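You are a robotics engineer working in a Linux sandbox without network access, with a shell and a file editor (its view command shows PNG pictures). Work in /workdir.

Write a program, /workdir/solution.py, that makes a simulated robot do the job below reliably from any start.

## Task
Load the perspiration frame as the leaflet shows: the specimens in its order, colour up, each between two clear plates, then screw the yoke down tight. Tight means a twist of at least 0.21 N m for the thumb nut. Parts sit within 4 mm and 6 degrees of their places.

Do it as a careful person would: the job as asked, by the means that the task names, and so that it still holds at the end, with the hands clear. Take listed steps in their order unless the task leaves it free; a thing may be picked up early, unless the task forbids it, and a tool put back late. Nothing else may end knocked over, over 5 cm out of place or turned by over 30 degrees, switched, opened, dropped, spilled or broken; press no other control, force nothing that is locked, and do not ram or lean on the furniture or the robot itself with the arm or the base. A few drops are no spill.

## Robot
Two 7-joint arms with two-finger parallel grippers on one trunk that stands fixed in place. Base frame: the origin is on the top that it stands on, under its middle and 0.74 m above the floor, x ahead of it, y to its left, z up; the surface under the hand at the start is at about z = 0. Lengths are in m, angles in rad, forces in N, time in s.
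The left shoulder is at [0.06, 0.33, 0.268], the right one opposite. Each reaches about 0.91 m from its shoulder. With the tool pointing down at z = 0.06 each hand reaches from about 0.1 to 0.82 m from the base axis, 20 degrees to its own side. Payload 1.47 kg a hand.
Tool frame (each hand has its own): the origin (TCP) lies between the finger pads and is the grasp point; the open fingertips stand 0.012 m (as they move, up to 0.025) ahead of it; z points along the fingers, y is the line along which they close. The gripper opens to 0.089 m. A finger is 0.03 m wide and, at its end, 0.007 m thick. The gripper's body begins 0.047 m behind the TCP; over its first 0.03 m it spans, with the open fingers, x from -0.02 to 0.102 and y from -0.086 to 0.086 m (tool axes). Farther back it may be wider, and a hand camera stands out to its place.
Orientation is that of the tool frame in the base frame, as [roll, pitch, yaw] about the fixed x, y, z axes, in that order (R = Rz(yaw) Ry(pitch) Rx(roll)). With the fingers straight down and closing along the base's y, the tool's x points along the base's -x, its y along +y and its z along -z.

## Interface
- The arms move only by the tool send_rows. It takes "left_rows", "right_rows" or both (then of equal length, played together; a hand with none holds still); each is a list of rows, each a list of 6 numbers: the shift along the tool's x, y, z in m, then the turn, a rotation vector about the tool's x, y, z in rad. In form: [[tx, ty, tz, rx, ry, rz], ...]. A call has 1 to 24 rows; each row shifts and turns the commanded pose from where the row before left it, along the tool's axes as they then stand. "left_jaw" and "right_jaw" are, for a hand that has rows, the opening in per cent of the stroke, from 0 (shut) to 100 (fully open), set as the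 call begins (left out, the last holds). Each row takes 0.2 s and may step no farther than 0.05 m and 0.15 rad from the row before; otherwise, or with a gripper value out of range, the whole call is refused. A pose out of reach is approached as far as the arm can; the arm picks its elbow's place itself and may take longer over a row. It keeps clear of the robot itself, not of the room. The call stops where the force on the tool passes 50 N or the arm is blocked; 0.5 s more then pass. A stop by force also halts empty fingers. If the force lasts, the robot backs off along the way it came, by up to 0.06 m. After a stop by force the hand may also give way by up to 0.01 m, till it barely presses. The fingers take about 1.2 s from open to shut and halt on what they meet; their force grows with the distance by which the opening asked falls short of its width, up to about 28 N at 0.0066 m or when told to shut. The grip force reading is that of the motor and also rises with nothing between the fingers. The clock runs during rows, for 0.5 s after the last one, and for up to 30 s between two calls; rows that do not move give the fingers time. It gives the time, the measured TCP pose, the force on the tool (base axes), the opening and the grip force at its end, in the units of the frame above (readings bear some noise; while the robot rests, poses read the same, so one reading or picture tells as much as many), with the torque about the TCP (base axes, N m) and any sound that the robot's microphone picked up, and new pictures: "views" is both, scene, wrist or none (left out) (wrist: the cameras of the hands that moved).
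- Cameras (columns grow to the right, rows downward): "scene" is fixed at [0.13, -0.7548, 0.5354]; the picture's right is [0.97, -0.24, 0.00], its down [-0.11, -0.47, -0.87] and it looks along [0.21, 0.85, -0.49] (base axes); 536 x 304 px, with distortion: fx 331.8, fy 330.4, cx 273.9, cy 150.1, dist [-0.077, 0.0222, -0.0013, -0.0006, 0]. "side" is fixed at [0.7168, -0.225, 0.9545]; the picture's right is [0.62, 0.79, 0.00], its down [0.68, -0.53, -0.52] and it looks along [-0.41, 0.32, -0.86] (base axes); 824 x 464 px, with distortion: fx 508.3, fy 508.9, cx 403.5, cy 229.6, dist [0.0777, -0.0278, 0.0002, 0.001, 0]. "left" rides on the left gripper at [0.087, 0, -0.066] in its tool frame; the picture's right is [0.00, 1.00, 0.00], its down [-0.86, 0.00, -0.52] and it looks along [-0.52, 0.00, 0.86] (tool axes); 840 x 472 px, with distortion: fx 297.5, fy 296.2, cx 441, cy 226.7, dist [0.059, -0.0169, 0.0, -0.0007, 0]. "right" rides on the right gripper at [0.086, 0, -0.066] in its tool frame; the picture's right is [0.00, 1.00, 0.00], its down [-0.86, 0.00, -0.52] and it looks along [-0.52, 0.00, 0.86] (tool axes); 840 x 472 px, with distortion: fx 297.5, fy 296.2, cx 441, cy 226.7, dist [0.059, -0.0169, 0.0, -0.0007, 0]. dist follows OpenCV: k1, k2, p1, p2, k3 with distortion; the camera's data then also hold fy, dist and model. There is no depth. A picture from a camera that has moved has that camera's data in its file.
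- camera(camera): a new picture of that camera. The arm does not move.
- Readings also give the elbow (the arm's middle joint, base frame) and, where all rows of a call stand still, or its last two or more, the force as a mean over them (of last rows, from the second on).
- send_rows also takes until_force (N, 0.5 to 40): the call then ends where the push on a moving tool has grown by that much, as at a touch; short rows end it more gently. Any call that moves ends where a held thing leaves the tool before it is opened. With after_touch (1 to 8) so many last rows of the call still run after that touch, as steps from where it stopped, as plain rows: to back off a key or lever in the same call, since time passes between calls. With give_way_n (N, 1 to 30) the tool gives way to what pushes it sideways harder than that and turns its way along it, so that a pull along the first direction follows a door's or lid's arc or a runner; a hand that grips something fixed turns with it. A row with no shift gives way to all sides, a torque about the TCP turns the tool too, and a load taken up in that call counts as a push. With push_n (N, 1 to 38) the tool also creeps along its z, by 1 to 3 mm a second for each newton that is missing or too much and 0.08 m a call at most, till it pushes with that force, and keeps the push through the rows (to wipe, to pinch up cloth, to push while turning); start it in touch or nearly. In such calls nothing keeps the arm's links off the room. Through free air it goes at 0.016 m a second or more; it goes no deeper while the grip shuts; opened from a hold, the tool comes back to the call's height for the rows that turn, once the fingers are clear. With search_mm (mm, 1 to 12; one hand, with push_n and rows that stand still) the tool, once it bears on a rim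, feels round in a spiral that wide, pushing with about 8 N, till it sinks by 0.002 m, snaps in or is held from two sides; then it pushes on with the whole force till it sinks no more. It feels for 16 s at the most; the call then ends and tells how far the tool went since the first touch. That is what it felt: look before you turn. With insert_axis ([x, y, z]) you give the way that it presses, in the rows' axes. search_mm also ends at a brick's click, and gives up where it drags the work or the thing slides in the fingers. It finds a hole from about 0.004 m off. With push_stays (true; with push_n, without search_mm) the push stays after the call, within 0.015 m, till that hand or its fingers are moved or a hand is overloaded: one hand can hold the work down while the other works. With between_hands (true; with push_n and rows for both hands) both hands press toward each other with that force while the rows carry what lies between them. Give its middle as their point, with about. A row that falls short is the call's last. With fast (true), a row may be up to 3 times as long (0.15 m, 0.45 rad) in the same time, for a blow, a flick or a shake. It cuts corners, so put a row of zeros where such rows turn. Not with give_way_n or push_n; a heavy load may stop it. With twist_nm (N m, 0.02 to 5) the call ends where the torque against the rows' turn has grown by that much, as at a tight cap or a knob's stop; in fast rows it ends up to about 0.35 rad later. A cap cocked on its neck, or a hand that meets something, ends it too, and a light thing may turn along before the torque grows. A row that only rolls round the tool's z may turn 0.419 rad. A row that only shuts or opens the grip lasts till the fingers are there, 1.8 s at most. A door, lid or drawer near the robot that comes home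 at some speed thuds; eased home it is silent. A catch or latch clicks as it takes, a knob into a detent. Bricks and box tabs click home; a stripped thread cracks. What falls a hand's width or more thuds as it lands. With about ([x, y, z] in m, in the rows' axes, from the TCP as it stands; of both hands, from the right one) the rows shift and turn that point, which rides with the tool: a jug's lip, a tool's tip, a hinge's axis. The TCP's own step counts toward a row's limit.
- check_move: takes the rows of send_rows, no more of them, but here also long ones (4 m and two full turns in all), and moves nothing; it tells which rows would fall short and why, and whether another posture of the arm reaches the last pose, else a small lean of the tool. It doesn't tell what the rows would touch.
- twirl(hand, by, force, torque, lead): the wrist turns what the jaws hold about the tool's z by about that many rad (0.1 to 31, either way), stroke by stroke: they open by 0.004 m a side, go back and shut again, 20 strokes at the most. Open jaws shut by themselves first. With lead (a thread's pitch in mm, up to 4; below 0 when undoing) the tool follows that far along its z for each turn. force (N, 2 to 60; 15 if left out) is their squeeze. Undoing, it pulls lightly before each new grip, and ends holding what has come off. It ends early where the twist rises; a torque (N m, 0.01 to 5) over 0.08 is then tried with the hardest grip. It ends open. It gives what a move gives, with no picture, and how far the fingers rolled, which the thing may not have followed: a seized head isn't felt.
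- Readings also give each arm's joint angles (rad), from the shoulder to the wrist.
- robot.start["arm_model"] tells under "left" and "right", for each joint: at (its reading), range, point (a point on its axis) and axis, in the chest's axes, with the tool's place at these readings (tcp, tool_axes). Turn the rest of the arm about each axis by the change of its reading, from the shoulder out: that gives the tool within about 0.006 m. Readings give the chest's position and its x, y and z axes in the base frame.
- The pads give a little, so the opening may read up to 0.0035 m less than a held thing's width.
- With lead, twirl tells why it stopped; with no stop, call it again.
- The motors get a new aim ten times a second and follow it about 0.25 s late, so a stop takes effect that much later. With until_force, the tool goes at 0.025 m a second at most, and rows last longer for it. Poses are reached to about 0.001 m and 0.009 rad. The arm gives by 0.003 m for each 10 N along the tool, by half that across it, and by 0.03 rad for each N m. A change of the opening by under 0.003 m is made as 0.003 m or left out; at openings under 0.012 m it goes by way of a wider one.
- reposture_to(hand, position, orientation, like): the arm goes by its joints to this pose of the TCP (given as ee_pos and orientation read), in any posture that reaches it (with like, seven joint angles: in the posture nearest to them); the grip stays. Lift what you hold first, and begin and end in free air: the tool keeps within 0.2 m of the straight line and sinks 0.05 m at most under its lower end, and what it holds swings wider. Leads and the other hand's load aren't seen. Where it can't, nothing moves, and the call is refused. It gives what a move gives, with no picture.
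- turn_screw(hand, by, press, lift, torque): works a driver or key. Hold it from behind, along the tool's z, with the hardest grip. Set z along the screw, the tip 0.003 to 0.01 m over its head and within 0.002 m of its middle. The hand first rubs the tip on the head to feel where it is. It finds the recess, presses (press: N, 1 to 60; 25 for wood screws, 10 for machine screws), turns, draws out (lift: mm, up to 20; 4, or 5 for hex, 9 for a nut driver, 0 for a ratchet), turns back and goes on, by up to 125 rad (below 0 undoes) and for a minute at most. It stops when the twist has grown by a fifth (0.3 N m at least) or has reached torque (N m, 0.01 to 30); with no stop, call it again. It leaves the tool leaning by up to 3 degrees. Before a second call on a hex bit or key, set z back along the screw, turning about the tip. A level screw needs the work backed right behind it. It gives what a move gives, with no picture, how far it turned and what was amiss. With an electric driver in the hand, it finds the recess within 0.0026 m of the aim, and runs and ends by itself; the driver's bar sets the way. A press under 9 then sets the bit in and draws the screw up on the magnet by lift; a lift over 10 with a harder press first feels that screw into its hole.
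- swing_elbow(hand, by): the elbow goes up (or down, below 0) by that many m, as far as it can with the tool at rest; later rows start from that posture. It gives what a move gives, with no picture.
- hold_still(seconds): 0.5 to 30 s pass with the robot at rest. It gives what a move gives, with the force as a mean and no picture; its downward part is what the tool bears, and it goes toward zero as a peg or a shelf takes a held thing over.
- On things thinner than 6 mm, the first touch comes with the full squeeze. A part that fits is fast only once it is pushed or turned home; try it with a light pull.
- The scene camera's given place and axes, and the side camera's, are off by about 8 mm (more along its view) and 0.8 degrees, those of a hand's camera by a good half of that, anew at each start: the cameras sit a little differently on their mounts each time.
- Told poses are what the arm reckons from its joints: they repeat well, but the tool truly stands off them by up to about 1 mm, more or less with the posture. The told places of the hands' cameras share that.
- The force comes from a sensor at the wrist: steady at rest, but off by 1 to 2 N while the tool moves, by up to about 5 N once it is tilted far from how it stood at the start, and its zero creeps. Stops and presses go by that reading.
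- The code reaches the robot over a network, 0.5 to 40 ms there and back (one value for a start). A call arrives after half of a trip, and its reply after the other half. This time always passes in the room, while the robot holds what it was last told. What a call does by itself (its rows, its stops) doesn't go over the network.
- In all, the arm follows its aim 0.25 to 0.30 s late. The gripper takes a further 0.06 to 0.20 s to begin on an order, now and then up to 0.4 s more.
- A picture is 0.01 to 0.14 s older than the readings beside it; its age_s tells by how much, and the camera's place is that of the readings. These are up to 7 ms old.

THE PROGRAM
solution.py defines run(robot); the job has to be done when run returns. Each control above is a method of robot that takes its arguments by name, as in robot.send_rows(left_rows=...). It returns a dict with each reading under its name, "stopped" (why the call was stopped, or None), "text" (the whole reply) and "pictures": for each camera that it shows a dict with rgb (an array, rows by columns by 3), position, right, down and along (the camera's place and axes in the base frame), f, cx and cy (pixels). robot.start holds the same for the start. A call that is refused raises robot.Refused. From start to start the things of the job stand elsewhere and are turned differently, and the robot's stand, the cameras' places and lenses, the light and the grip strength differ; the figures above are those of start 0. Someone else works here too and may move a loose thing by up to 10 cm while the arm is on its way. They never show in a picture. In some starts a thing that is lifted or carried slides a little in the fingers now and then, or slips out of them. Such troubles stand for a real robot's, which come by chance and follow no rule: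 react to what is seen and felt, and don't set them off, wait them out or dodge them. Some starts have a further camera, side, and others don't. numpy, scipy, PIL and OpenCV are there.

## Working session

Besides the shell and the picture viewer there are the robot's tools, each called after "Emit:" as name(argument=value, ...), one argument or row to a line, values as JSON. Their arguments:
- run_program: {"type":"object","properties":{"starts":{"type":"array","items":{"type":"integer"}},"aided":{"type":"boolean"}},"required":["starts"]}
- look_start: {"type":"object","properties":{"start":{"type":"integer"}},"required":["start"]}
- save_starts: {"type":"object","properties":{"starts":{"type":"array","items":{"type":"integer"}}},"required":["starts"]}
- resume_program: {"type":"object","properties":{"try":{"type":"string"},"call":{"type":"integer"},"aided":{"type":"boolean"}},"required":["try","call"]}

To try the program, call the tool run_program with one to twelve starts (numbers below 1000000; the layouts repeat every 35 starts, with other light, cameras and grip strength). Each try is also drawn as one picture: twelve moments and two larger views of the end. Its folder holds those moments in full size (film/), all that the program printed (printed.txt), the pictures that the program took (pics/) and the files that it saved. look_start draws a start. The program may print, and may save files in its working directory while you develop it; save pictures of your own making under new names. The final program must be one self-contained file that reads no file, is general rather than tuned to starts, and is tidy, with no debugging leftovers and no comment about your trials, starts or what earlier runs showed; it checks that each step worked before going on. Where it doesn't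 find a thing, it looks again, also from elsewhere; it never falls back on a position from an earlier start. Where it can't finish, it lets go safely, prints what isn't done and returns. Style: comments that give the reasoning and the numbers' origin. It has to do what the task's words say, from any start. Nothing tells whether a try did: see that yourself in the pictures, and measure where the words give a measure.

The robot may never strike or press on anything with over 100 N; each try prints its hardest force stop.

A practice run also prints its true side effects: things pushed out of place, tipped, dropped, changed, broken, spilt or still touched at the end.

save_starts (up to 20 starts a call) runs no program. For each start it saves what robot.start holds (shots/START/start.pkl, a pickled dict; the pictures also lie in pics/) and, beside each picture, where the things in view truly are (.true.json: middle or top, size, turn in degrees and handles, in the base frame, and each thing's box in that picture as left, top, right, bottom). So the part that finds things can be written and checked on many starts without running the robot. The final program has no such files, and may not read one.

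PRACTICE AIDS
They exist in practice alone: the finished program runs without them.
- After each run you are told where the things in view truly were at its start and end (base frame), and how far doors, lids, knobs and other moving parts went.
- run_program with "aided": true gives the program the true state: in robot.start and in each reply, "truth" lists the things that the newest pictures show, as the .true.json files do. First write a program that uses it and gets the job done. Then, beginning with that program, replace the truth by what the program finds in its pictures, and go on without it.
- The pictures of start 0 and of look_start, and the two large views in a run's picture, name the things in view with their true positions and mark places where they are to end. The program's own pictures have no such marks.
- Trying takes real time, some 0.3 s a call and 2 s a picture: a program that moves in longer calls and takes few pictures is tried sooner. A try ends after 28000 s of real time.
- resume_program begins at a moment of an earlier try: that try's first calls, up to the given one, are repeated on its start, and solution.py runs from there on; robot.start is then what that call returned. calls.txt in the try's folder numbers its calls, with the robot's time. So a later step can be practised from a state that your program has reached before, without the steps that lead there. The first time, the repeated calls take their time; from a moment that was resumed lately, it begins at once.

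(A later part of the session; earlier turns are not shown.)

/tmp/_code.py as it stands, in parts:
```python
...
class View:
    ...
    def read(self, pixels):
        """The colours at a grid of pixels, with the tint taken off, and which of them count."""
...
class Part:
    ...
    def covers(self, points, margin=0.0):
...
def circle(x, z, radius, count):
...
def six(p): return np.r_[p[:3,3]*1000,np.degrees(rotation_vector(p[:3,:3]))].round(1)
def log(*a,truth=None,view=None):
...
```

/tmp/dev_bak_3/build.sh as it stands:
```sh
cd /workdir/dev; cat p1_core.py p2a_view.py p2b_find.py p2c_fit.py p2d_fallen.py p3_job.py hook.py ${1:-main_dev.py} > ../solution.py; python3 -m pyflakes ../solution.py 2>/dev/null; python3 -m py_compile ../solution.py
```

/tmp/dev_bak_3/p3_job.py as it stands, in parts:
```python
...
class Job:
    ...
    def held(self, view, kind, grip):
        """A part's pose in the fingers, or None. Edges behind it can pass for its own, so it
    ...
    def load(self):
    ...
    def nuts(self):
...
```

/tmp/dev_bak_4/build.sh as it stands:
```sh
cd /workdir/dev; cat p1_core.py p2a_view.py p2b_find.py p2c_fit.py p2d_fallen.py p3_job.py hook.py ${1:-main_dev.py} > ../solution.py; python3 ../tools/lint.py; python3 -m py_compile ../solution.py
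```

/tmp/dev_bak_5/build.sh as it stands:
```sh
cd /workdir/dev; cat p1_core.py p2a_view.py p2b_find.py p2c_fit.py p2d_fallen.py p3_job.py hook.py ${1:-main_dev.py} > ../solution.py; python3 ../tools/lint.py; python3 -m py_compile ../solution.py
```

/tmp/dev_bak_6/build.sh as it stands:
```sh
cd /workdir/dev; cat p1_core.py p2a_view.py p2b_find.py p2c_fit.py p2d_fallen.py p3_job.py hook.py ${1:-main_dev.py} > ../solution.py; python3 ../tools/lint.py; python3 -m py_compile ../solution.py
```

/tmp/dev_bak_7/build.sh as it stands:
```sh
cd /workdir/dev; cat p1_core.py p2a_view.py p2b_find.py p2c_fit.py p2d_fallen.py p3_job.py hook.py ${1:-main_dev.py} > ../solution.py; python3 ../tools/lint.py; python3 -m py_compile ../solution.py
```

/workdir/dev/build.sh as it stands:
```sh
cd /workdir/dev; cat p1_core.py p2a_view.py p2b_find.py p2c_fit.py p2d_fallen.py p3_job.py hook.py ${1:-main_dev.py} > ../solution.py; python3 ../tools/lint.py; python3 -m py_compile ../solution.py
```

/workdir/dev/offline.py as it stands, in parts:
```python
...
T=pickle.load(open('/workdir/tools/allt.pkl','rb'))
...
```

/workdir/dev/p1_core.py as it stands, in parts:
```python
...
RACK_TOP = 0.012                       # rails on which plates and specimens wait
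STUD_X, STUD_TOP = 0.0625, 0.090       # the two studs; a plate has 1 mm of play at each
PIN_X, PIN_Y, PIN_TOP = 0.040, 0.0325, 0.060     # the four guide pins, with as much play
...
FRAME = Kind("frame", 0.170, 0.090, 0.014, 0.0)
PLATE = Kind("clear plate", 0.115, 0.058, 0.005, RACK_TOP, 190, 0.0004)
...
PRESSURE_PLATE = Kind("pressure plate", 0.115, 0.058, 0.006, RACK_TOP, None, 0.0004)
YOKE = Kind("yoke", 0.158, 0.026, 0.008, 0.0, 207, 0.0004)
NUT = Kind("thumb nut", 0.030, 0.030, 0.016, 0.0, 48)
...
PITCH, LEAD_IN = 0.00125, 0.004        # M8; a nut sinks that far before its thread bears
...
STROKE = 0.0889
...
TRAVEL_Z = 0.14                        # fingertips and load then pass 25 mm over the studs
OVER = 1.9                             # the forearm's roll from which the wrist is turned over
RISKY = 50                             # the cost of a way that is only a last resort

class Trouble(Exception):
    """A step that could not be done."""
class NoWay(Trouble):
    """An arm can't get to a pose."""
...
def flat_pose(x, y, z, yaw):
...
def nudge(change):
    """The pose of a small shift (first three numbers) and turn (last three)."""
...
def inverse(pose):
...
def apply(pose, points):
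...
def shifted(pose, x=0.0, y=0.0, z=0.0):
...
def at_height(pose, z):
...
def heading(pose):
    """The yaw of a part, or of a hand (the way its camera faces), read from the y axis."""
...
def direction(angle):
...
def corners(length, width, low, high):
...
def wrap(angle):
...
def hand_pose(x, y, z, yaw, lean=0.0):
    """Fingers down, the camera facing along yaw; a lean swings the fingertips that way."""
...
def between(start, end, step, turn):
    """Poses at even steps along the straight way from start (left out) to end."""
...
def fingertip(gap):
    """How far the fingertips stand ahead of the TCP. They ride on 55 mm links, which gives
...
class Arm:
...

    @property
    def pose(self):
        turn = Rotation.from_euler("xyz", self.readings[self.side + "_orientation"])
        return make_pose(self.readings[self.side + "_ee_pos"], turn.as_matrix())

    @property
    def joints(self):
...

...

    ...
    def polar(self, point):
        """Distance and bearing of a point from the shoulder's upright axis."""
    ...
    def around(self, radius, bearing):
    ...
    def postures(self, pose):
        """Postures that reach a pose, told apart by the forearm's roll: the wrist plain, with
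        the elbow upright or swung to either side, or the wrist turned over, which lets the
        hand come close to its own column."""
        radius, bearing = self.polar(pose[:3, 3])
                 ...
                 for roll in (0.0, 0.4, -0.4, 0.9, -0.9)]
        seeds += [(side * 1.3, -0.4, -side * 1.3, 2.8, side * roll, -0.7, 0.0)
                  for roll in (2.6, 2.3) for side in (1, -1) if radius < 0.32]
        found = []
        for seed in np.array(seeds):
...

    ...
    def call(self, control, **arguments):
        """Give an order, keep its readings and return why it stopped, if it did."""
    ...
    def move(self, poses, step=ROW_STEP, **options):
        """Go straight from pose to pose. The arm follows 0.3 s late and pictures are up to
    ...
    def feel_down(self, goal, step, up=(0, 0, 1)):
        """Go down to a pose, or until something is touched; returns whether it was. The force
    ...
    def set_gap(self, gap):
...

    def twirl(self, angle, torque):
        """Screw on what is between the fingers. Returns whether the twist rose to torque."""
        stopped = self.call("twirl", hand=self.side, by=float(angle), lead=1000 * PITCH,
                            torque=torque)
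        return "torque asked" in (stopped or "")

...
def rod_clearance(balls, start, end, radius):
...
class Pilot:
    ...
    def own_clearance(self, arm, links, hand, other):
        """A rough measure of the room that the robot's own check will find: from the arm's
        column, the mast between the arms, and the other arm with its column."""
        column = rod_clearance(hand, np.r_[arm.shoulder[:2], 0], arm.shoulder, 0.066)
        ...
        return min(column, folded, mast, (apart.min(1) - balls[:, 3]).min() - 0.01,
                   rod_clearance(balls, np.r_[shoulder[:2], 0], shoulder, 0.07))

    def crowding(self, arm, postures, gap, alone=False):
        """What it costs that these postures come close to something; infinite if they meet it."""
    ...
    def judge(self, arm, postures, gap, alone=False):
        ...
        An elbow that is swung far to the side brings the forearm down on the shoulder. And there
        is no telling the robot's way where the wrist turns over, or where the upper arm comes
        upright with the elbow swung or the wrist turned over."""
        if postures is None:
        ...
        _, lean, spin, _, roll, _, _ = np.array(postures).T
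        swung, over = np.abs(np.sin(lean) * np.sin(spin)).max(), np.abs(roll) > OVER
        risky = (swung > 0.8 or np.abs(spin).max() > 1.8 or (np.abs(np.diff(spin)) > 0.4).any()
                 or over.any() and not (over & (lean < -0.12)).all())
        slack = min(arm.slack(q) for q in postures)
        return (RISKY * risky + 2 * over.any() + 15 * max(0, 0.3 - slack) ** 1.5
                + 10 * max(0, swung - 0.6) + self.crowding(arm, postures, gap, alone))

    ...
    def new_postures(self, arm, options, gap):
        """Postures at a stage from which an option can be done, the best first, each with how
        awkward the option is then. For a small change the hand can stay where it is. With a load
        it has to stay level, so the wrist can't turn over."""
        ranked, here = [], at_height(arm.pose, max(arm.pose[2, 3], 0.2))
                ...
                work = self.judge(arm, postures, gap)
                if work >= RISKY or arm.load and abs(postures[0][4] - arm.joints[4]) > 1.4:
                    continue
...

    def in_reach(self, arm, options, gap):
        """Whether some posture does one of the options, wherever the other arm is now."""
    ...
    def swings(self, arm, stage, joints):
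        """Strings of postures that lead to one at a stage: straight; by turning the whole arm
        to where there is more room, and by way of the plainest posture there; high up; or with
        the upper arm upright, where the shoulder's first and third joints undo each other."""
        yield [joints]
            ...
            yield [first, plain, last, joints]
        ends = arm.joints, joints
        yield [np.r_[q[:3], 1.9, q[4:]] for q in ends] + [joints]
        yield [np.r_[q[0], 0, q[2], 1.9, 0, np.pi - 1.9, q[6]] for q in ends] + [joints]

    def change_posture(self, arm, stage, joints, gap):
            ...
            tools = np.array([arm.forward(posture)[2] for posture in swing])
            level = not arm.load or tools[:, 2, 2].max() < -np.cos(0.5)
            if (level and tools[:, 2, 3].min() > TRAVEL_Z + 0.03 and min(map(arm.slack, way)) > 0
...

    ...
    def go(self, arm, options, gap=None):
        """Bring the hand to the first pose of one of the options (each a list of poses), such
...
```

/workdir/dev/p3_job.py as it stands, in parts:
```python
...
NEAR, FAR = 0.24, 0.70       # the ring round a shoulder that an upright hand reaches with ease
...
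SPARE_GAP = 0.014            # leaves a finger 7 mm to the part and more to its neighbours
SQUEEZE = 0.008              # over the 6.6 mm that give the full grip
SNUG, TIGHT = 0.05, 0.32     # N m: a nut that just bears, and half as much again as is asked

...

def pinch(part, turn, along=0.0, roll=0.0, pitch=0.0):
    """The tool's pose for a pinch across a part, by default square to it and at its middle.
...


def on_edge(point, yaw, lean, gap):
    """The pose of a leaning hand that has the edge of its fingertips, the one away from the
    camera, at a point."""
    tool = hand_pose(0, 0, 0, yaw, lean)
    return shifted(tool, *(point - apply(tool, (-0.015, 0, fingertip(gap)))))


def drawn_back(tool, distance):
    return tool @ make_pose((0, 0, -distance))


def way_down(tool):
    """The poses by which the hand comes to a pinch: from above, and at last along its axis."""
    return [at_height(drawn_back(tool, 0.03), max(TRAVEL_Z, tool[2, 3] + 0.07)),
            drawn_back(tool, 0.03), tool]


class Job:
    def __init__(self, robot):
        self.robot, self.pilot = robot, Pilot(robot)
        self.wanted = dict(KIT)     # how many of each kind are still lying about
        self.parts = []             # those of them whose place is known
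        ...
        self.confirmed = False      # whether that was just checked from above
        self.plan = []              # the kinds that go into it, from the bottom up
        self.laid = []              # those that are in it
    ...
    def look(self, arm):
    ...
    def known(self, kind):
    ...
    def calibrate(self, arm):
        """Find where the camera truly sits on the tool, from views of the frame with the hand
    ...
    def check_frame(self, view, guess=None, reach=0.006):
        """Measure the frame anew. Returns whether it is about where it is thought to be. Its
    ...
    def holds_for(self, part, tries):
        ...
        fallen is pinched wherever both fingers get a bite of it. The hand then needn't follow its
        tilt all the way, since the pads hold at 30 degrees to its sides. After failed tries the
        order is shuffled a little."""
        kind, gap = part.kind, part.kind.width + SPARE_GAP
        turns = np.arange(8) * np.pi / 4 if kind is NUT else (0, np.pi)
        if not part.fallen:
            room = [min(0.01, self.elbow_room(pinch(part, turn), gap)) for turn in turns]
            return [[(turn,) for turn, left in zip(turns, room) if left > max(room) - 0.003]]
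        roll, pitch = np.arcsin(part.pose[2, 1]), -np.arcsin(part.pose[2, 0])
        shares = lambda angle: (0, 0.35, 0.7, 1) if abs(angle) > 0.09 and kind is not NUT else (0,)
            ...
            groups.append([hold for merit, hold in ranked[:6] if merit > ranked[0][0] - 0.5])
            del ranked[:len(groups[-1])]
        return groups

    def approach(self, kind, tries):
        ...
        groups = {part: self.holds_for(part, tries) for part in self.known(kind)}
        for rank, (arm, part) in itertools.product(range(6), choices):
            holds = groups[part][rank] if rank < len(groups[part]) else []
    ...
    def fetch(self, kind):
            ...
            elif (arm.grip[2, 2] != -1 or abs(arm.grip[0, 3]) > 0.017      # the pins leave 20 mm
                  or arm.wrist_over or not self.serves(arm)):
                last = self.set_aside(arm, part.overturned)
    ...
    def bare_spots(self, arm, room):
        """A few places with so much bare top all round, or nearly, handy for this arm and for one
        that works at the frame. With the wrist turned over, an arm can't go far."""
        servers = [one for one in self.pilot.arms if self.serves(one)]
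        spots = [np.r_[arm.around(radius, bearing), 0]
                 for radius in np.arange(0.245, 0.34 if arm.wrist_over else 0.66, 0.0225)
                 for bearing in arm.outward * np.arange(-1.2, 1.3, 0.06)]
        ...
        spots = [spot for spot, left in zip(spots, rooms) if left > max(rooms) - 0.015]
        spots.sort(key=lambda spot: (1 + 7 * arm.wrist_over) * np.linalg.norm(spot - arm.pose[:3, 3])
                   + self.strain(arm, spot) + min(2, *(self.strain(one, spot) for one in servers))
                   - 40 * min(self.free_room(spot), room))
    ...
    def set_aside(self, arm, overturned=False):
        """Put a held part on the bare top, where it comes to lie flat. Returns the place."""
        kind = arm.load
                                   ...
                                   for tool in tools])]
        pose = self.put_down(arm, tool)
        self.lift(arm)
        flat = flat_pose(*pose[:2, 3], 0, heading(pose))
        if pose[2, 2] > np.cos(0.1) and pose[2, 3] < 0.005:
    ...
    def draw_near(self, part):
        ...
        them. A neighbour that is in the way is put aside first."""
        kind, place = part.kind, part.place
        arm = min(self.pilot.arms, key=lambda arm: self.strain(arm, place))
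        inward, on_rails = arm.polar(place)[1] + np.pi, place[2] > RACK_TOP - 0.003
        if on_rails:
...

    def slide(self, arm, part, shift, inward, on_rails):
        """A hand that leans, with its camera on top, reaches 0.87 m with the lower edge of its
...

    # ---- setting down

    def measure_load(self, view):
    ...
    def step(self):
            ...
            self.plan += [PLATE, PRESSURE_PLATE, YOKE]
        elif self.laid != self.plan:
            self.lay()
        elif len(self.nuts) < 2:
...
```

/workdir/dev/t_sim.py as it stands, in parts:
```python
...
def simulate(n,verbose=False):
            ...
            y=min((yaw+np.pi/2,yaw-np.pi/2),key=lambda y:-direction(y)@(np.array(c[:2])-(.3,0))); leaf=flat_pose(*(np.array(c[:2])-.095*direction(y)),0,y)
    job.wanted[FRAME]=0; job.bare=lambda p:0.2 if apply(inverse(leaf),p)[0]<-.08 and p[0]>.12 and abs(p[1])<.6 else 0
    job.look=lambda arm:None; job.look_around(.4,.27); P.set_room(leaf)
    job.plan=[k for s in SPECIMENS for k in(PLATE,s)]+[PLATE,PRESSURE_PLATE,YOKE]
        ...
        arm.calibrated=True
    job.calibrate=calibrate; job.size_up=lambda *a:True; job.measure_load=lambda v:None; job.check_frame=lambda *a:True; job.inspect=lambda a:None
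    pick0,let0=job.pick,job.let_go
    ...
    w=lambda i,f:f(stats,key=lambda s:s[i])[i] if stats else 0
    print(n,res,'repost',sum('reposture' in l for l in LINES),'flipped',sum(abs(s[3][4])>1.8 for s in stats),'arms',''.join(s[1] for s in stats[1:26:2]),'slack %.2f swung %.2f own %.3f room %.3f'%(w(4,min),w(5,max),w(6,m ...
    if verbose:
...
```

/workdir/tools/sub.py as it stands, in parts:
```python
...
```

View /workdir/view/a.png

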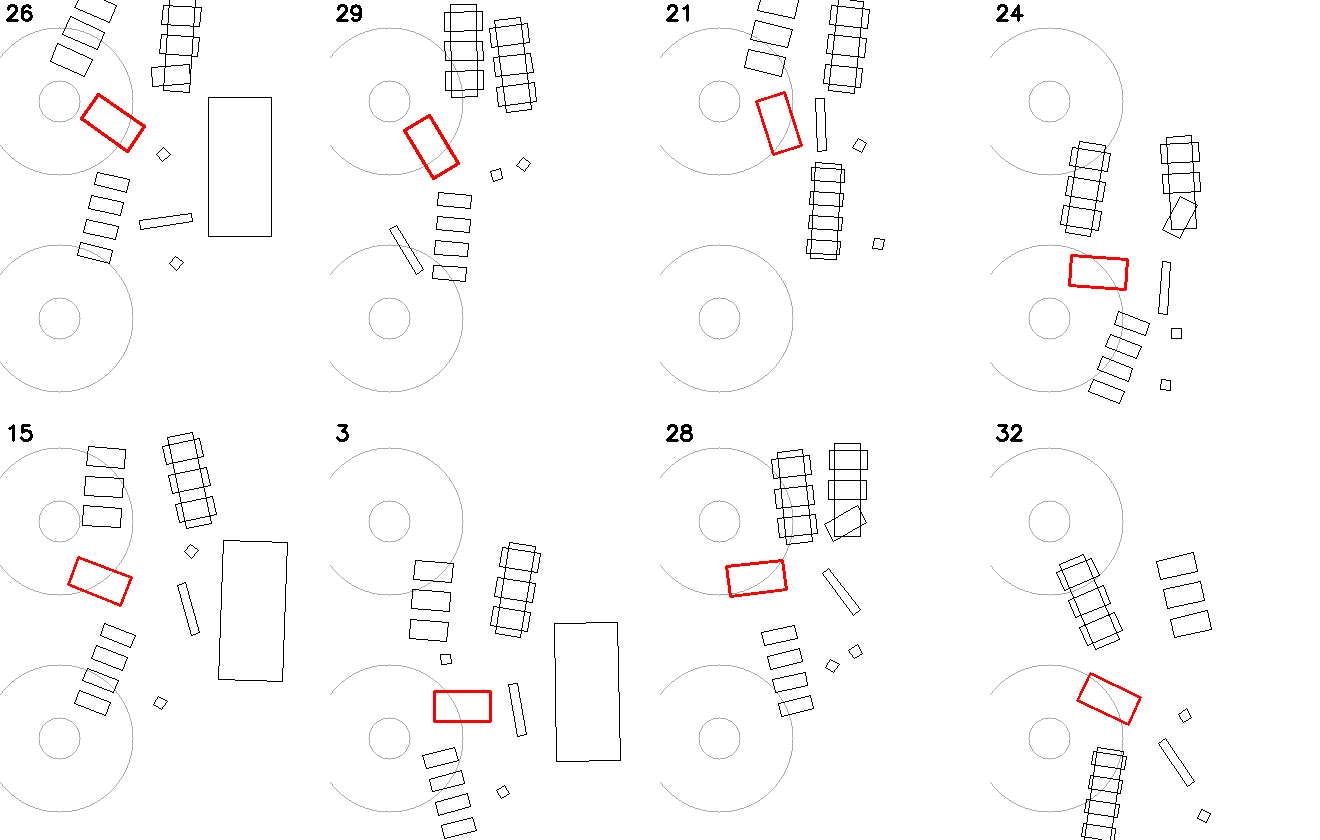

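```bash
cd /workdir; PYTHONPATH=tools python3 - <<'E'
from sub import *
c='p1_core.py'; j='p3_job.py'
# --- no more wrist-over
sub(c,'''OVER = 1.9                             # the forearm's roll from which the wrist is turned over
''','')
sub(c,'''    @property
    def wrist_over(self):
        return abs(self.joints[4]) > OVER

''','')
sub(c,'''        """Postures that reach a pose, told apart by the forearm's roll: the wrist plain, with
        the elbow upright or swung to either side, or the wrist turned over, which lets the
        hand come close to its own column."""''','''        """Postures that reach a pose, told apart by the forearm's roll: with the elbow upright,
        or swung to either side."""''')
sub(c,'''        seeds += [(side * 1.3, -0.4, -side * 1.3, 2.8, side * roll, -0.7, 0.0)
                  for roll in (2.6, 2.3) for side in (1, -1) if radius < 0.32]
''','')
sub(c,'''        is no telling the robot's way where the wrist turns over, or where the upper arm comes
        upright with the elbow swung or the wrist turned over."""''','''        is no telling the robot's way where the wrist turns over, or where the upper arm comes
        upright with the elbow swung."""''')
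sub(c,'''        swung, over = np.abs(np.sin(lean) * np.sin(spin)).max(), np.abs(roll) > OVER
        risky = (swung > 0.8 or np.abs(spin).max() > 1.8 or (np.abs(np.diff(spin)) > 0.4).any()
                 or over.any() and not (over & (lean < -0.12)).all())
        slack = min(arm.slack(q) for q in postures)
        return (RISKY * risky + 2 * over.any() + 15 * max(0, 0.3 - slack) ** 1.5
                + 10 * max(0, swung - 0.6) + self.crowding(arm, postures, gap, alone))''',
'''        swung = np.abs(np.sin(lean) * np.sin(spin)).max()
        risky = swung > 0.8 or np.abs([spin, roll]).max() > 1.8 or (np.abs(np.diff(spin)) > 0.4).any()
        slack = min(arm.slack(q) for q in postures)
        return (RISKY * risky + 15 * max(0, 0.3 - slack) ** 1.5 + 10 * max(0, swung - 0.6)
                + self.crowding(arm, postures, gap, alone))''')
sub(c,'''For a small change the hand can stay where it is. With a load
        it has to stay level, so the wrist can't turn over."""''','''For a small change the hand can stay where it is."""''')
sub(c,'''                if work >= RISKY or arm.load and abs(postures[0][4] - arm.joints[4]) > 1.4:''','''                if work >= RISKY:''')
sub(c,'''to where there is more room, and by way of the plainest posture there; high up; or with
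        the upper arm upright, where the shoulder's first and third joints undo each other."""''','''to where there is more room, and by way of the plainest posture there; or high up."""''')
sub(c,'''        ends = arm.joints, joints
        yield [np.r_[q[:3], 1.9, q[4:]] for q in ends] + [joints]
        yield [np.r_[q[0], 0, q[2], 1.9, 0, np.pi - 1.9, q[6]] for q in ends] + [joints]
''','''        yield [np.r_[q[:3], 1.9, q[4:]] for q in (arm.joints, joints)] + [joints]
''')
sub(c,'''            level = not arm.load or tools[:, 2, 2].max() < -np.cos(0.5)''','''            level = not arm.load or (tools[:, 2, :3] @ arm.grip[:3, 2]).min() > np.cos(0.9)''')
sub(c,'''column, the mast between the arms, and the other arm with its column."""''','''column, the mast between the arms, and the other arm with its column and shoulder."""''')
sub(c,'''                   rod_clearance(balls, np.r_[shoulder[:2], 0], shoulder, 0.07))''','''                   rod_clearance(balls, np.r_[shoulder[:2], 0], shoulder, 0.07),
                   rod_clearance(balls, shoulder, shoulder + (0, 0, 0.01), 0.145))''')
sub(c,'''    def twirl(self, angle, torque):
        """Screw on what is between the fingers. Returns whether the twist rose to torque."""
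        stopped = self.call("twirl", hand=self.side, by=float(angle), lead=1000 * PITCH,
                            torque=torque)''','''    def twirl(self, angle, torque):
        """Screw on what is between the fingers. Returns whether the twist rose to torque. A weak
        squeeze would let them slide round a tight nut unawares, so it grows with the torque."""
        stopped = self.call("twirl", hand=self.side, by=float(angle), lead=1000 * PITCH,
                            torque=torque, force=float(np.clip(300 * torque, 15, 60)))''')
# --- leaning picks
cut(j,'def pinch(','def drawn_back(','''def on_edge(point, yaw, lean, gap):
    """The pose of a leaning hand that has the edge of its fingertips, the one away from the
    camera, at a point."""
    tool = hand_pose(0, 0, 0, yaw, lean)
    return shifted(tool, *(point - apply(tool, (-0.015, 0, fingertip(gap)))))


def pinch(part, turn, along=0.0, roll=0.0, pitch=0.0, lean=0.0):
    """The tool's pose for a pinch across a part, by default square to it and at its middle.
    The fingertips come just under a thin part on its rails, and stay clear of the top and of
    what a part will be set on. A hand that leans (its camera on top) bites with the corner of
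    its pads, so it reaches up to 5 mm deeper, and has the middle of that bite on the part's."""
    kind = part.kind
    tips = {PLATE: -0.0005, PRESSURE_PLATE: 0.0, YOKE: 0.001, NUT: 0.005}.get(kind, -0.001)
    tips -= abs(np.sin(roll)) * kind.width / 2 + abs(np.sin(pitch)) * 0.01 + min(lean / 60, 0.005)
    edge = (0.015 * (1 - lean / 0.8), 0, max(tips, 0.0005 - part.place[2]))
    return (part.pose @ nudge((along, 0, 0, roll, pitch, 0)) @ flat_pose(0, 0, 0, turn)
            @ on_edge(edge, 0, -lean, kind.width))


''')
sub(j,'''        tilt all the way, since the pads hold at 30 degrees to its sides. After failed tries the
        order is shuffled a little."""''','''        tilt all the way, since the pads hold at 30 degrees to its sides. After failed tries the
        order is shuffled a little. Close to a column, only a lean makes room for the wrist."""''')
sub(j,'''        if not part.fallen:
            room = [min(0.01, self.elbow_room(pinch(part, turn), gap)) for turn in turns]
            return [[(turn,) for turn, left in zip(turns, room) if left > max(room) - 0.003]]
''','''        leaning = [[(turn, 0, 0, 0, lean) for turn in turns
                    if self.elbow_room(pinch(part, turn, lean=lean), gap) > 0.003]
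                   for lean in (0.25, 0.5, 0.7, 0.9)
                   if min(arm.polar(part.place)[0] for arm in self.pilot.arms) < NEAR]
        if not part.fallen:
            room = [min(0.01, self.elbow_room(pinch(part, turn), gap)) for turn in turns]
            return [[(turn,) for turn, left in zip(turns, room) if left > max(room) - 0.003],
                    *leaning]
''')
sub(j,'''            del ranked[:len(groups[-1])]
        return groups''','''            del ranked[:len(groups[-1])]
        return groups[:2] + leaning + groups[2:]''')
sub(j,'''itertools.product(range(6), choices):''','''itertools.product(range(10), choices):''')
sub(j,'''                  or arm.wrist_over or not self.serves(arm)):''','''                  or not self.serves(arm)):''')
sub(j,'''        that works at the frame. With the wrist turned over, an arm can't go far."""''','''        that works at the frame."""''')
sub(j,'''        spots = [np.r_[arm.around(radius, bearing), 0]
                 for radius in np.arange(0.245, 0.34 if arm.wrist_over else 0.66, 0.0225)''','''        spots = [np.r_[arm.around(radius, bearing), 0] for radius in np.arange(0.245, 0.66, 0.0225)''')
sub(j,'''key=lambda spot: (1 + 7 * arm.wrist_over) * np.linalg.norm(spot - arm.pose[:3, 3])
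                   + self.strain(arm, spot) + min(2, *(self.strain(one, spot) for one in servers))''','''key=lambda spot: np.linalg.norm(spot - arm.pose[:3, 3]) + self.strain(arm, spot)
                   + min(2, *(self.strain(one, spot) for one in servers))''')
cut(j,'''        """Put a held part on the bare top, where it comes to lie flat.''','''        pose = self.put_down(arm, tool)
        self.lift(arm)
        flat''','''        """Put a held part on the bare top, where it comes to lie flat. The hand leans so as to
        hold it level, as far as the camera lets it. Returns the place."""
        kind, lean = arm.load, np.clip(-np.arcsin(arm.grip[0, 2]), -0.9, 0.15)
        tools = [drawn_back(hand_pose(*spot[:2], -0.002, heading(arm.pose) + turn, lean),
                            fingertip(kind.width))
                 for spot in self.bare_spots(arm, kind.length / 2 + 0.035)
                 for turn in (0, 1.3, -1.3)]
        tools = [tool for tool in tools if self.elbow_room(tool, STROKE) > 0.005]
        tool = tools[self.go(arm, [[at_height(tool, TRAVEL_Z), tool] for tool in tools])]
''')
# --- far parts: look first, and only nearer neighbours count
cut(j,'''        kind, place = part.kind, part.place
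        arm = min(self.pilot.arms, key=lambda arm: self.strain(arm, place))
        inward''','''    def slide(''','''        kind, arm = part.kind, min(self.pilot.arms, key=lambda arm: self.strain(arm, part.place))
        if not arm.calibrated:
            self.calibrate(arm)
        self.parts.remove(part)
        part = self.find_fallen(kind, part.place, [part.pose])
        if part is None:
            return
        place, (radius, bearing) = part.place, arm.polar(part.place)
        inward, on_rails = bearing + np.pi, place[2] > RACK_TOP - 0.003
        if on_rails:
            inward += wrap(2 * (heading(part.pose) + np.pi / 2 - inward)) / 2
        way = np.outer(np.arange(0.01, 0.3, 0.002), np.r_[direction(inward), 0])
        shift = next((step for step in way if arm.polar(place + step)[0] < FAR + 0.005), None)
        if shift is None or radius < FAR - 0.02:
            raise Trouble(f"the {kind.name} is out of reach")
        for other in (other for its in KIT if its is not kind for other in self.known(its)):
            if arm.polar(other.place)[0] < radius - 0.02 and other.covers(
                    np.linspace(place, place + shift, 9), kind.width / 2 + SPARE_GAP).any():
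                part.fallen = not on_rails
                self.set_aside(self.fetch(other.kind))
                return
        self.slide(arm, part, shift, inward, on_rails)

''')
# --- the frame is drawn away from a column
sub(j,'''    # ---- setting down
''','''    # ---- making room

    def hemmed_in(self, frame):
        """By how much the frame is too close to a column for an upright hand to work in it."""
        places = apply(frame, [(0, 0, 0), (STUD_X, 0, 0), (-STUD_X, 0, 0)])
        return max(need - arm.polar(place)[0] for arm in self.pilot.arms
                   for place, need in zip(places, (NEAR + 0.01, NEAR - 0.01, NEAR - 0.01)))

    def roomier_place(self):
        """A pose close by in which the frame is less hemmed in, and to which it can slide over
        bare top. Its outline is tried every 2 cm. What was seen of the frame itself spoils the
        map for 2 cm round it."""
        box = corners(FRAME.length, FRAME.width, 0, 0)[[0, 2, 6, 4, 0]]
        outline = np.vstack([np.linspace(a, b, 9) for a, b in zip(box, box[1:])])
        here, ranked = Part(FRAME, self.frame), []
        for *shift, turn in itertools.product(*[np.arange(-0.16, 0.17, 0.01)] * 2,
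                                              (0, 0.25, -0.25, 0.5, -0.5)):
            goal = shifted(self.frame @ flat_pose(0, 0, 0, turn), *shift)
            ranked.append((10 * max(0, self.hemmed_in(goal)) + np.hypot(*shift) + 0.05 * abs(turn),
                           goal))
        best = (np.inf, self.frame)
        for cost, goal in sorted(ranked, key=lambda entry: entry[0]):
            if cost > best[0]:
                break
            swept = np.vstack([apply(pose, outline) for pose in between(self.frame, goal, 0.02, 0.2)])
            room = min([0.04, *(self.bare(point) for point in swept[~here.covers(swept, 0.025)])])
            if room > 0.01 and cost + 4 * (0.04 - room) < best[0]:
                best = (cost + 4 * (0.04 - room), goal)
        return best[1]

    def move_frame(self, goal):
        """Slide the frame to a pose. It is wider than the gripper opens, so it is held by a pair
        of guide pins, and so high that the gripper's body stays 7 mm over the nuts."""
        span = 2 * PIN_Y + 0.005
        holds = [hand_pose(x, 0, 0.055, turn) for x in (PIN_X, -PIN_X) for turn in (0, np.pi)]
        ways = [[at_height(self.frame @ hold, TRAVEL_Z), self.frame @ hold, goal @ hold,
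                 at_height(goal @ hold, TRAVEL_Z)] for hold in holds]
        arms = [arm for arm in self.pilot.arms if self.pilot.in_reach(arm, ways, STROKE)]
        if not arms:
            raise NoWay("the frame can't be moved")
        arm = min(arms, key=lambda arm: self.strain(arm, goal[:3, 3]))
        if not arm.calibrated:
            self.calibrate(arm)
        hold = holds[self.go(arm, ways, STROKE)]
        if not self.check_frame(self.look(arm), reach=0.015):
            raise Trouble("the frame isn't where it was")
        self.pilot.run(arm, [at_height(self.frame @ hold, 0.09)])
        if not arm.feel_down(self.frame @ hold, 0.005):
            arm.set_gap(span - SQUEEZE)
            log('  NOTE frame gap', arm.gap, arm.force, six(inverse(self.frame) @ goal))  #DBG
            if abs(arm.gap - span) < 0.005:
                arm.move([at_height(goal @ hold, arm.target[2, 3])], step=0.005, until_force=20)
                log('  NOTE frame moved', arm.gap, arm.force, six(inverse(goal) @ arm.pose @ inverse(hold)))  #DBG
                self.frame = flat_pose(*(arm.pose @ inverse(hold))[:2, 3], 0,
                                       heading(arm.pose @ inverse(hold)))
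            arm.set_gap(STROKE)
        self.lift(arm)
        self.find_frame()

    # ---- setting down
''')
sub(j,'''        elif self.laid != self.plan:
            self.lay()''','''        elif self.hemmed_in(self.frame) > 0.025 and self.moves < 2:
            self.moves += 1
            self.move_frame(self.roomier_place())
        elif self.laid != self.plan:
            self.lay()''')
sub(j,'''        self.plan = []              # the kinds''','''        self.moves = 0              # how often it has been slid to a roomier place
        self.plan = []              # the kinds''')
sub(j,'''SNUG, TIGHT = 0.05, 0.32     # N m: a nut that just bears, and half as much again as is asked''','''SNUG, TIGHT = 0.05, 0.27     # N m: a nut that just bears, and a quarter more than is asked''')
E
sh dev/build.sh; cat > dev/t_room.py <<'E'
import sys; sys.path.insert(0,'/workdir/dev')
from t_state import *
import cv2,time
ims=[]
for run in sys.argv[1:]:
    A=pickle.load(open(f'/workdir/runs/{run}/states.pkl','rb'))
    if 'bare' not in A: continue
    job=state(run,min(k for k in A if k!='bare')); t=time.time(); goal=job.roomier_place()
    print('  hemmed %.3f -> %.3f'%(job.hemmed_in(job.frame),job.hemmed_in(goal)),six(inverse(job.frame)@goal)[[0,1,5]],'%.1fs'%(time.time()-t))
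    im=cv2.cvtColor((np.clip(A['bare'].astype(float)/.04,0,1)*155+100).astype(np.uint8),cv2.COLOR_GRAY2BGR); im=cv2.resize(im,None,fx=3,fy=3,interpolation=0)
    P=lambda p:tuple(np.rint(3*((np.array(p[:2])-(0.4,0))/.005+170)+1).astype(int).tolist())
    for f,col in((job.frame,(0,0,255)),(goal,(0,160,0))): cv2.polylines(im,[np.array([P(p) for p in apply(f,corners(.17,.09,0,0)[[0,2,6,4]])])],True,col,2)
    for a in job.pilot.arms: cv2.circle(im,P(a.shoulder),int(.23*600),(255,0,0),1)
    y=P(job.frame[:2,3])[1]; ims.append(im[y-190:y+190,270:600][::-1])
while len(ims)%4: ims.append(ims[0]*0)
cv2.imwrite('/workdir/view/a.png',np.vstack([np.hstack(ims[i:i+4]) for i in range(0,len(ims),4)]))
E
python3 dev/t_room.py 034_start{61,64,56,59,50,38,63,67} | grep hemmed
python3 - <<'E'
import sys; sys.path.insert(0,'/workdir/dev')
from offline import *
o=[]
for n in range(35):
    tt=T[n]; tt=list(tt.values()) if isinstance(tt,dict) else tt
    x=[x for x in tt if x['name']=='frame base'][0]; c=np.array(x['centre'][:2]); a=np.radians(x['yaw']); d=.0625*np.array([np.cos(a),np.sin(a)])
    r=lambda p:min(np.hypot(p[0]-.06,p[1]-s) for s in(.33,-.33))
    h=max(.25-r(c),.23-r(c+d),.23-r(c-d))
    if h>-.01: o.append((n,round(h,3)))
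print(o)
E
```

```text
  hemmed 0.117 -> -0.000 [-83.1 -91.6   0. ] 2.4s
  hemmed 0.097 -> -0.007 [-53.7 -72.9 -28.6] 0.8s
  hemmed 0.075 -> -0.001 [-101.1   13.2  -28.6] 1.6s
  hemmed 0.066 -> -0.001 [-57.3 -43.8   0. ] 0.5s
  hemmed 0.056 -> -0.005 [-76.2   0.9   0. ] 0.4s
  hemmed 0.038 -> -0.001 [20. 40.  0.] 0.5s
  hemmed 0.044 -> 0.000 [ 35.7 -35.    0. ] 0.5s
  hemmed 0.038 -> -0.002 [-18.1 -31.2 -14.3] 0.5s
[(2, np.float64(-0.002)), (3, np.float64(0.044)), (6, np.float64(-0.005)), (11, np.float64(0.01)), (12, np.float64(-0.0)), (15, np.float64(0.059)), (16, np.float64(0.015)), (19, np.float64(0.01)), (20, np.float64(-0.006)), (21, np.float64(0.07)), (24, np.float64(0.063)), (25, np.float64(0.002)), (26, np.float64(0.115)), (28, np.float64(0.044)), (29, np.float64(0.103)), (32, np.float64(0.039))]
```

View /workdir/view/a.png

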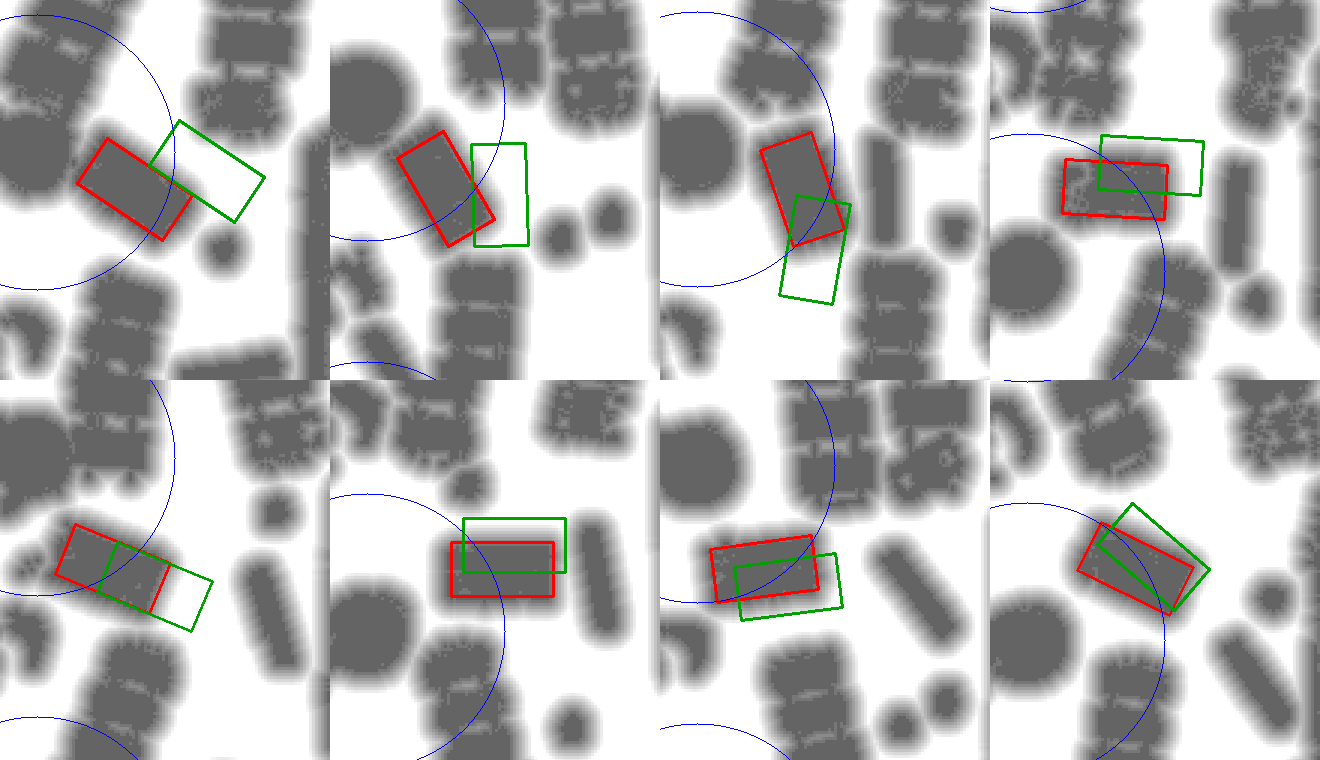

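```bash
cd /workdir; python3 - <<'E'
s=open('dev/t_sim.py').read()
s=s.replace("""job.bare=lambda p:0.2 if apply(inverse(leaf),p)[0]<-.08 and p[0]>.12 and abs(p[1])<.6 else 0
""","""boxes=[(inverse(flat_pose(*x['centre'][:2],0,np.radians(x['yaw']))),np.array(x['size'][:2])/2+.005) for x in tt]
    B=np.array([b for b,_ in boxes]); H=np.array([h for _,h in boxes])
    job.bare=lambda p:max(0,min(-apply(inverse(leaf),p)[0],p[0]-.05,.7-abs(p[1]),np.linalg.norm(np.maximum(0,np.abs((B@np.r_[p[:2],0,1])[:,:2])-H),axis=1).min(),*(a.polar(p)[0]-.07 for a in P.arms)))
    mf=job.move_frame
    def move_frame(goal):
        r.held.update(left=.07,right=.07); mf(goal); r.held.clear()
    job.move_frame=move_frame
""")
s=s.replace("[l.split('NOTE')[1][:50] for l in LINES if 'NOTE' in l][:6]","[l.split('NOTE')[1][:32] for l in LINES if 'NOTE' in l and 'frame gap' not in l][:7]").replace("'flipped',sum(abs(s[3][4])>1.8 for s in stats),","")
open('dev/t_sim.py','w').write(s)
E
export OMP_NUM_THREADS=1; (python3 dev/t_sim.py 26 21 15 28 2 22 > /tmp/a.txt 2>&1 &  python3 dev/t_sim.py 29 24 3 32 4 10 > /tmp/b.txt 2>&1; wait); cut -c1-330 /tmp/a.txt /tmp/b.txt
```

```text
Traceback (most recent call last):
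  File "/workdir/dev/t_sim.py", line 98, in <module>
    if n!='-v': simulate(int(n),'-v' in sys.argv)
                ~~~~~~~~^^^^^^^^^^^^^^^^^^^^^^^^^
  File "/workdir/dev/t_sim.py", line 88, in simulate
    try: job.work(); res='DONE'; job.withdraw()
         ~~~~~~~~^^
  File "/tmp/_code.py", line 2295, in work
    self.step()
    ~~~~~~~~~^^
  File "/tmp/_code.py", line 2278, in step
    self.move_frame(self.roomier_place())
    ~~~~~~~~~~~~~~~^^^^^^^^^^^^^^^^^^^^^^
  File "/workdir/dev/t_sim.py", line 41, in move_frame
    r.held.update(left=.07,right=.07); mf(goal); r.held.clear()
                                       ~~^^^^^^
  File "/tmp/_code.py", line 2019, in move_frame
    if not self.check_frame(self.look(arm), reach=0.015):
           ~~~~~~~~~~~~~~~~^^^^^^^^^^^^^^^^^^^^^^^^^^^^^
TypeError: simulate.<locals>.<lambda>() got an unexpected keyword argument 'reach'
Traceback (most recent call last):
  File "/workdir/dev/t_sim.py", line 98, in <module>
    if n!='-v': simulate(int(n),'-v' in sys.argv)
                ~~~~~~~~^^^^^^^^^^^^^^^^^^^^^^^^^
  File "/workdir/dev/t_sim.py", line 88, in simulate
    try: job.work(); res='DONE'; job.withdraw()
         ~~~~~~~~^^
  File "/tmp/_code.py", line 2295, in work
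    self.step()
    ~~~~~~~~~^^
  File "/tmp/_code.py", line 2278, in step
    self.move_frame(self.roomier_place())
    ~~~~~~~~~~~~~~~^^^^^^^^^^^^^^^^^^^^^^
  File "/workdir/dev/t_sim.py", line 41, in move_frame
    r.held.update(left=.07,right=.07); mf(goal); r.held.clear()
                                       ~~^^^^^^
  File "/tmp/_code.py", line 2019, in move_frame
    if not self.check_frame(self.look(arm), reach=0.015):
           ~~~~~~~~~~~~~~~~^^^^^^^^^^^^^^^^^^^^^^^^^^^^^
TypeError: simulate.<locals>.<lambda>() got an unexpected keyword argument 'reach'
```

```bash
cd /workdir; sed -i 's/job.check_frame=lambda \*a:True/job.check_frame=lambda *a,**k:True/' dev/t_sim.py
export OMP_NUM_THREADS=1; (python3 dev/t_sim.py 26 21 15 28 2 22 > /tmp/a.txt 2>&1 &  python3 dev/t_sim.py 29 24 3 32 4 10 > /tmp/b.txt 2>&1; wait); cut -c1-330 /tmp/a.txt /tmp/b.txt | tail -20
```

```text
26 DONE repost 1 arms lllllllllllll slack 0.06 swung 0.72 own 0.000 room 0.083 34s [' frame moved 0.07 [0. 0. 0.] [-0', ' set aside [262.8 498.   -6.2] 0']
21 DONE repost 2 arms lllllllllllll slack 0.06 swung 0.59 own 0.014 room 0.034 30s [' frame moved 0.07 [0. 0. 0.] [ 0', ' set aside [216.1 -62.4  -1.1] 0']
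15 DONE repost 3 arms llllrrlllllll slack 0.05 swung 0.37 own 0.001 room 0.060 35s [' frame moved 0.07 [0. 0. 0.] [-0', ' set aside [ 293.4 -409.9   -3.2', ' set aside [338.2 240.1  -1.1] 0', ' set aside [396.7 -83.9  -3.8] 0']
28 DONE repost 1 arms lllllllrrllll slack 0.07 swung 0.40 own 0.016 room 0.031 21s [' frame moved 0.07 [0. 0. 0.] [-0']
2 DONE repost 1 arms lllrrllllllll slack 0.05 swung 0.57 own -0.004 room 0.035 46s [' set aside [ 297.9 -403.3   -0.6', ' set aside [211.4 605.8  -1.1] 0', ' set aside [334.4  62.9  -1.2] 0', ' set aside [334.4  62.8  -1.2] 0']
22 DONE repost 0 arms lrrrlllrrrrrl slack 0.15 swung 0.45 own 0.004 room 0.029 65s [' far clear plate 0.73', ' far clear plate 0.77']
29 DONE repost 2 arms lllllllllllll slack 0.13 swung 0.57 own 0.015 room 0.053 30s [' frame moved 0.07 [0. 0. 0.] [-0']
24 DONE repost 4 arms llrrrrrrrrrrr slack 0.13 swung 0.54 own 0.006 room 0.048 34s [' calib left 3', ' frame moved 0.07 [0. 0. 0.] [ 0', ' no swing [-0.67  0.39  2.06  2.']
3 DONE repost 2 arms llrrrrrrrrrrr slack 0.05 swung 0.52 own 0.007 room 0.075 33s [' frame moved 0.07 [0. 0. 0.] [ 0', ' set aside [ 367.6 -381.7   -0.6']
32 DONE repost 3 arms llrrrrrrrrrrr slack 0.06 swung 0.42 own 0.001 room 0.041 43s [' calib left 3', ' frame moved 0.07 [0. 0. 0.] [ 0', ' set aside [ 378.8 -491.3   -0.6', ' set aside [ 459.6 -126.8   -1.1']
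4 DONE repost 1 arms rrrrrrrrlllll slack 0.28 swung 0.66 own 0.028 room 0.015 72s [' far red specimen 0.72', ' far yellow specimen 0.87', ' far blue specimen 0.79', ' far thumb nut 0.72']
10 DONE repost 0 arms lrrrllrrrrllr slack 0.18 swung 0.69 own 0.024 room 0.043 64s [' far yellow specimen 0.82', ' far blue specimen 0.75']
```

```bash
cd /workdir; sh dev/build.sh
```

```text
(no output)
```

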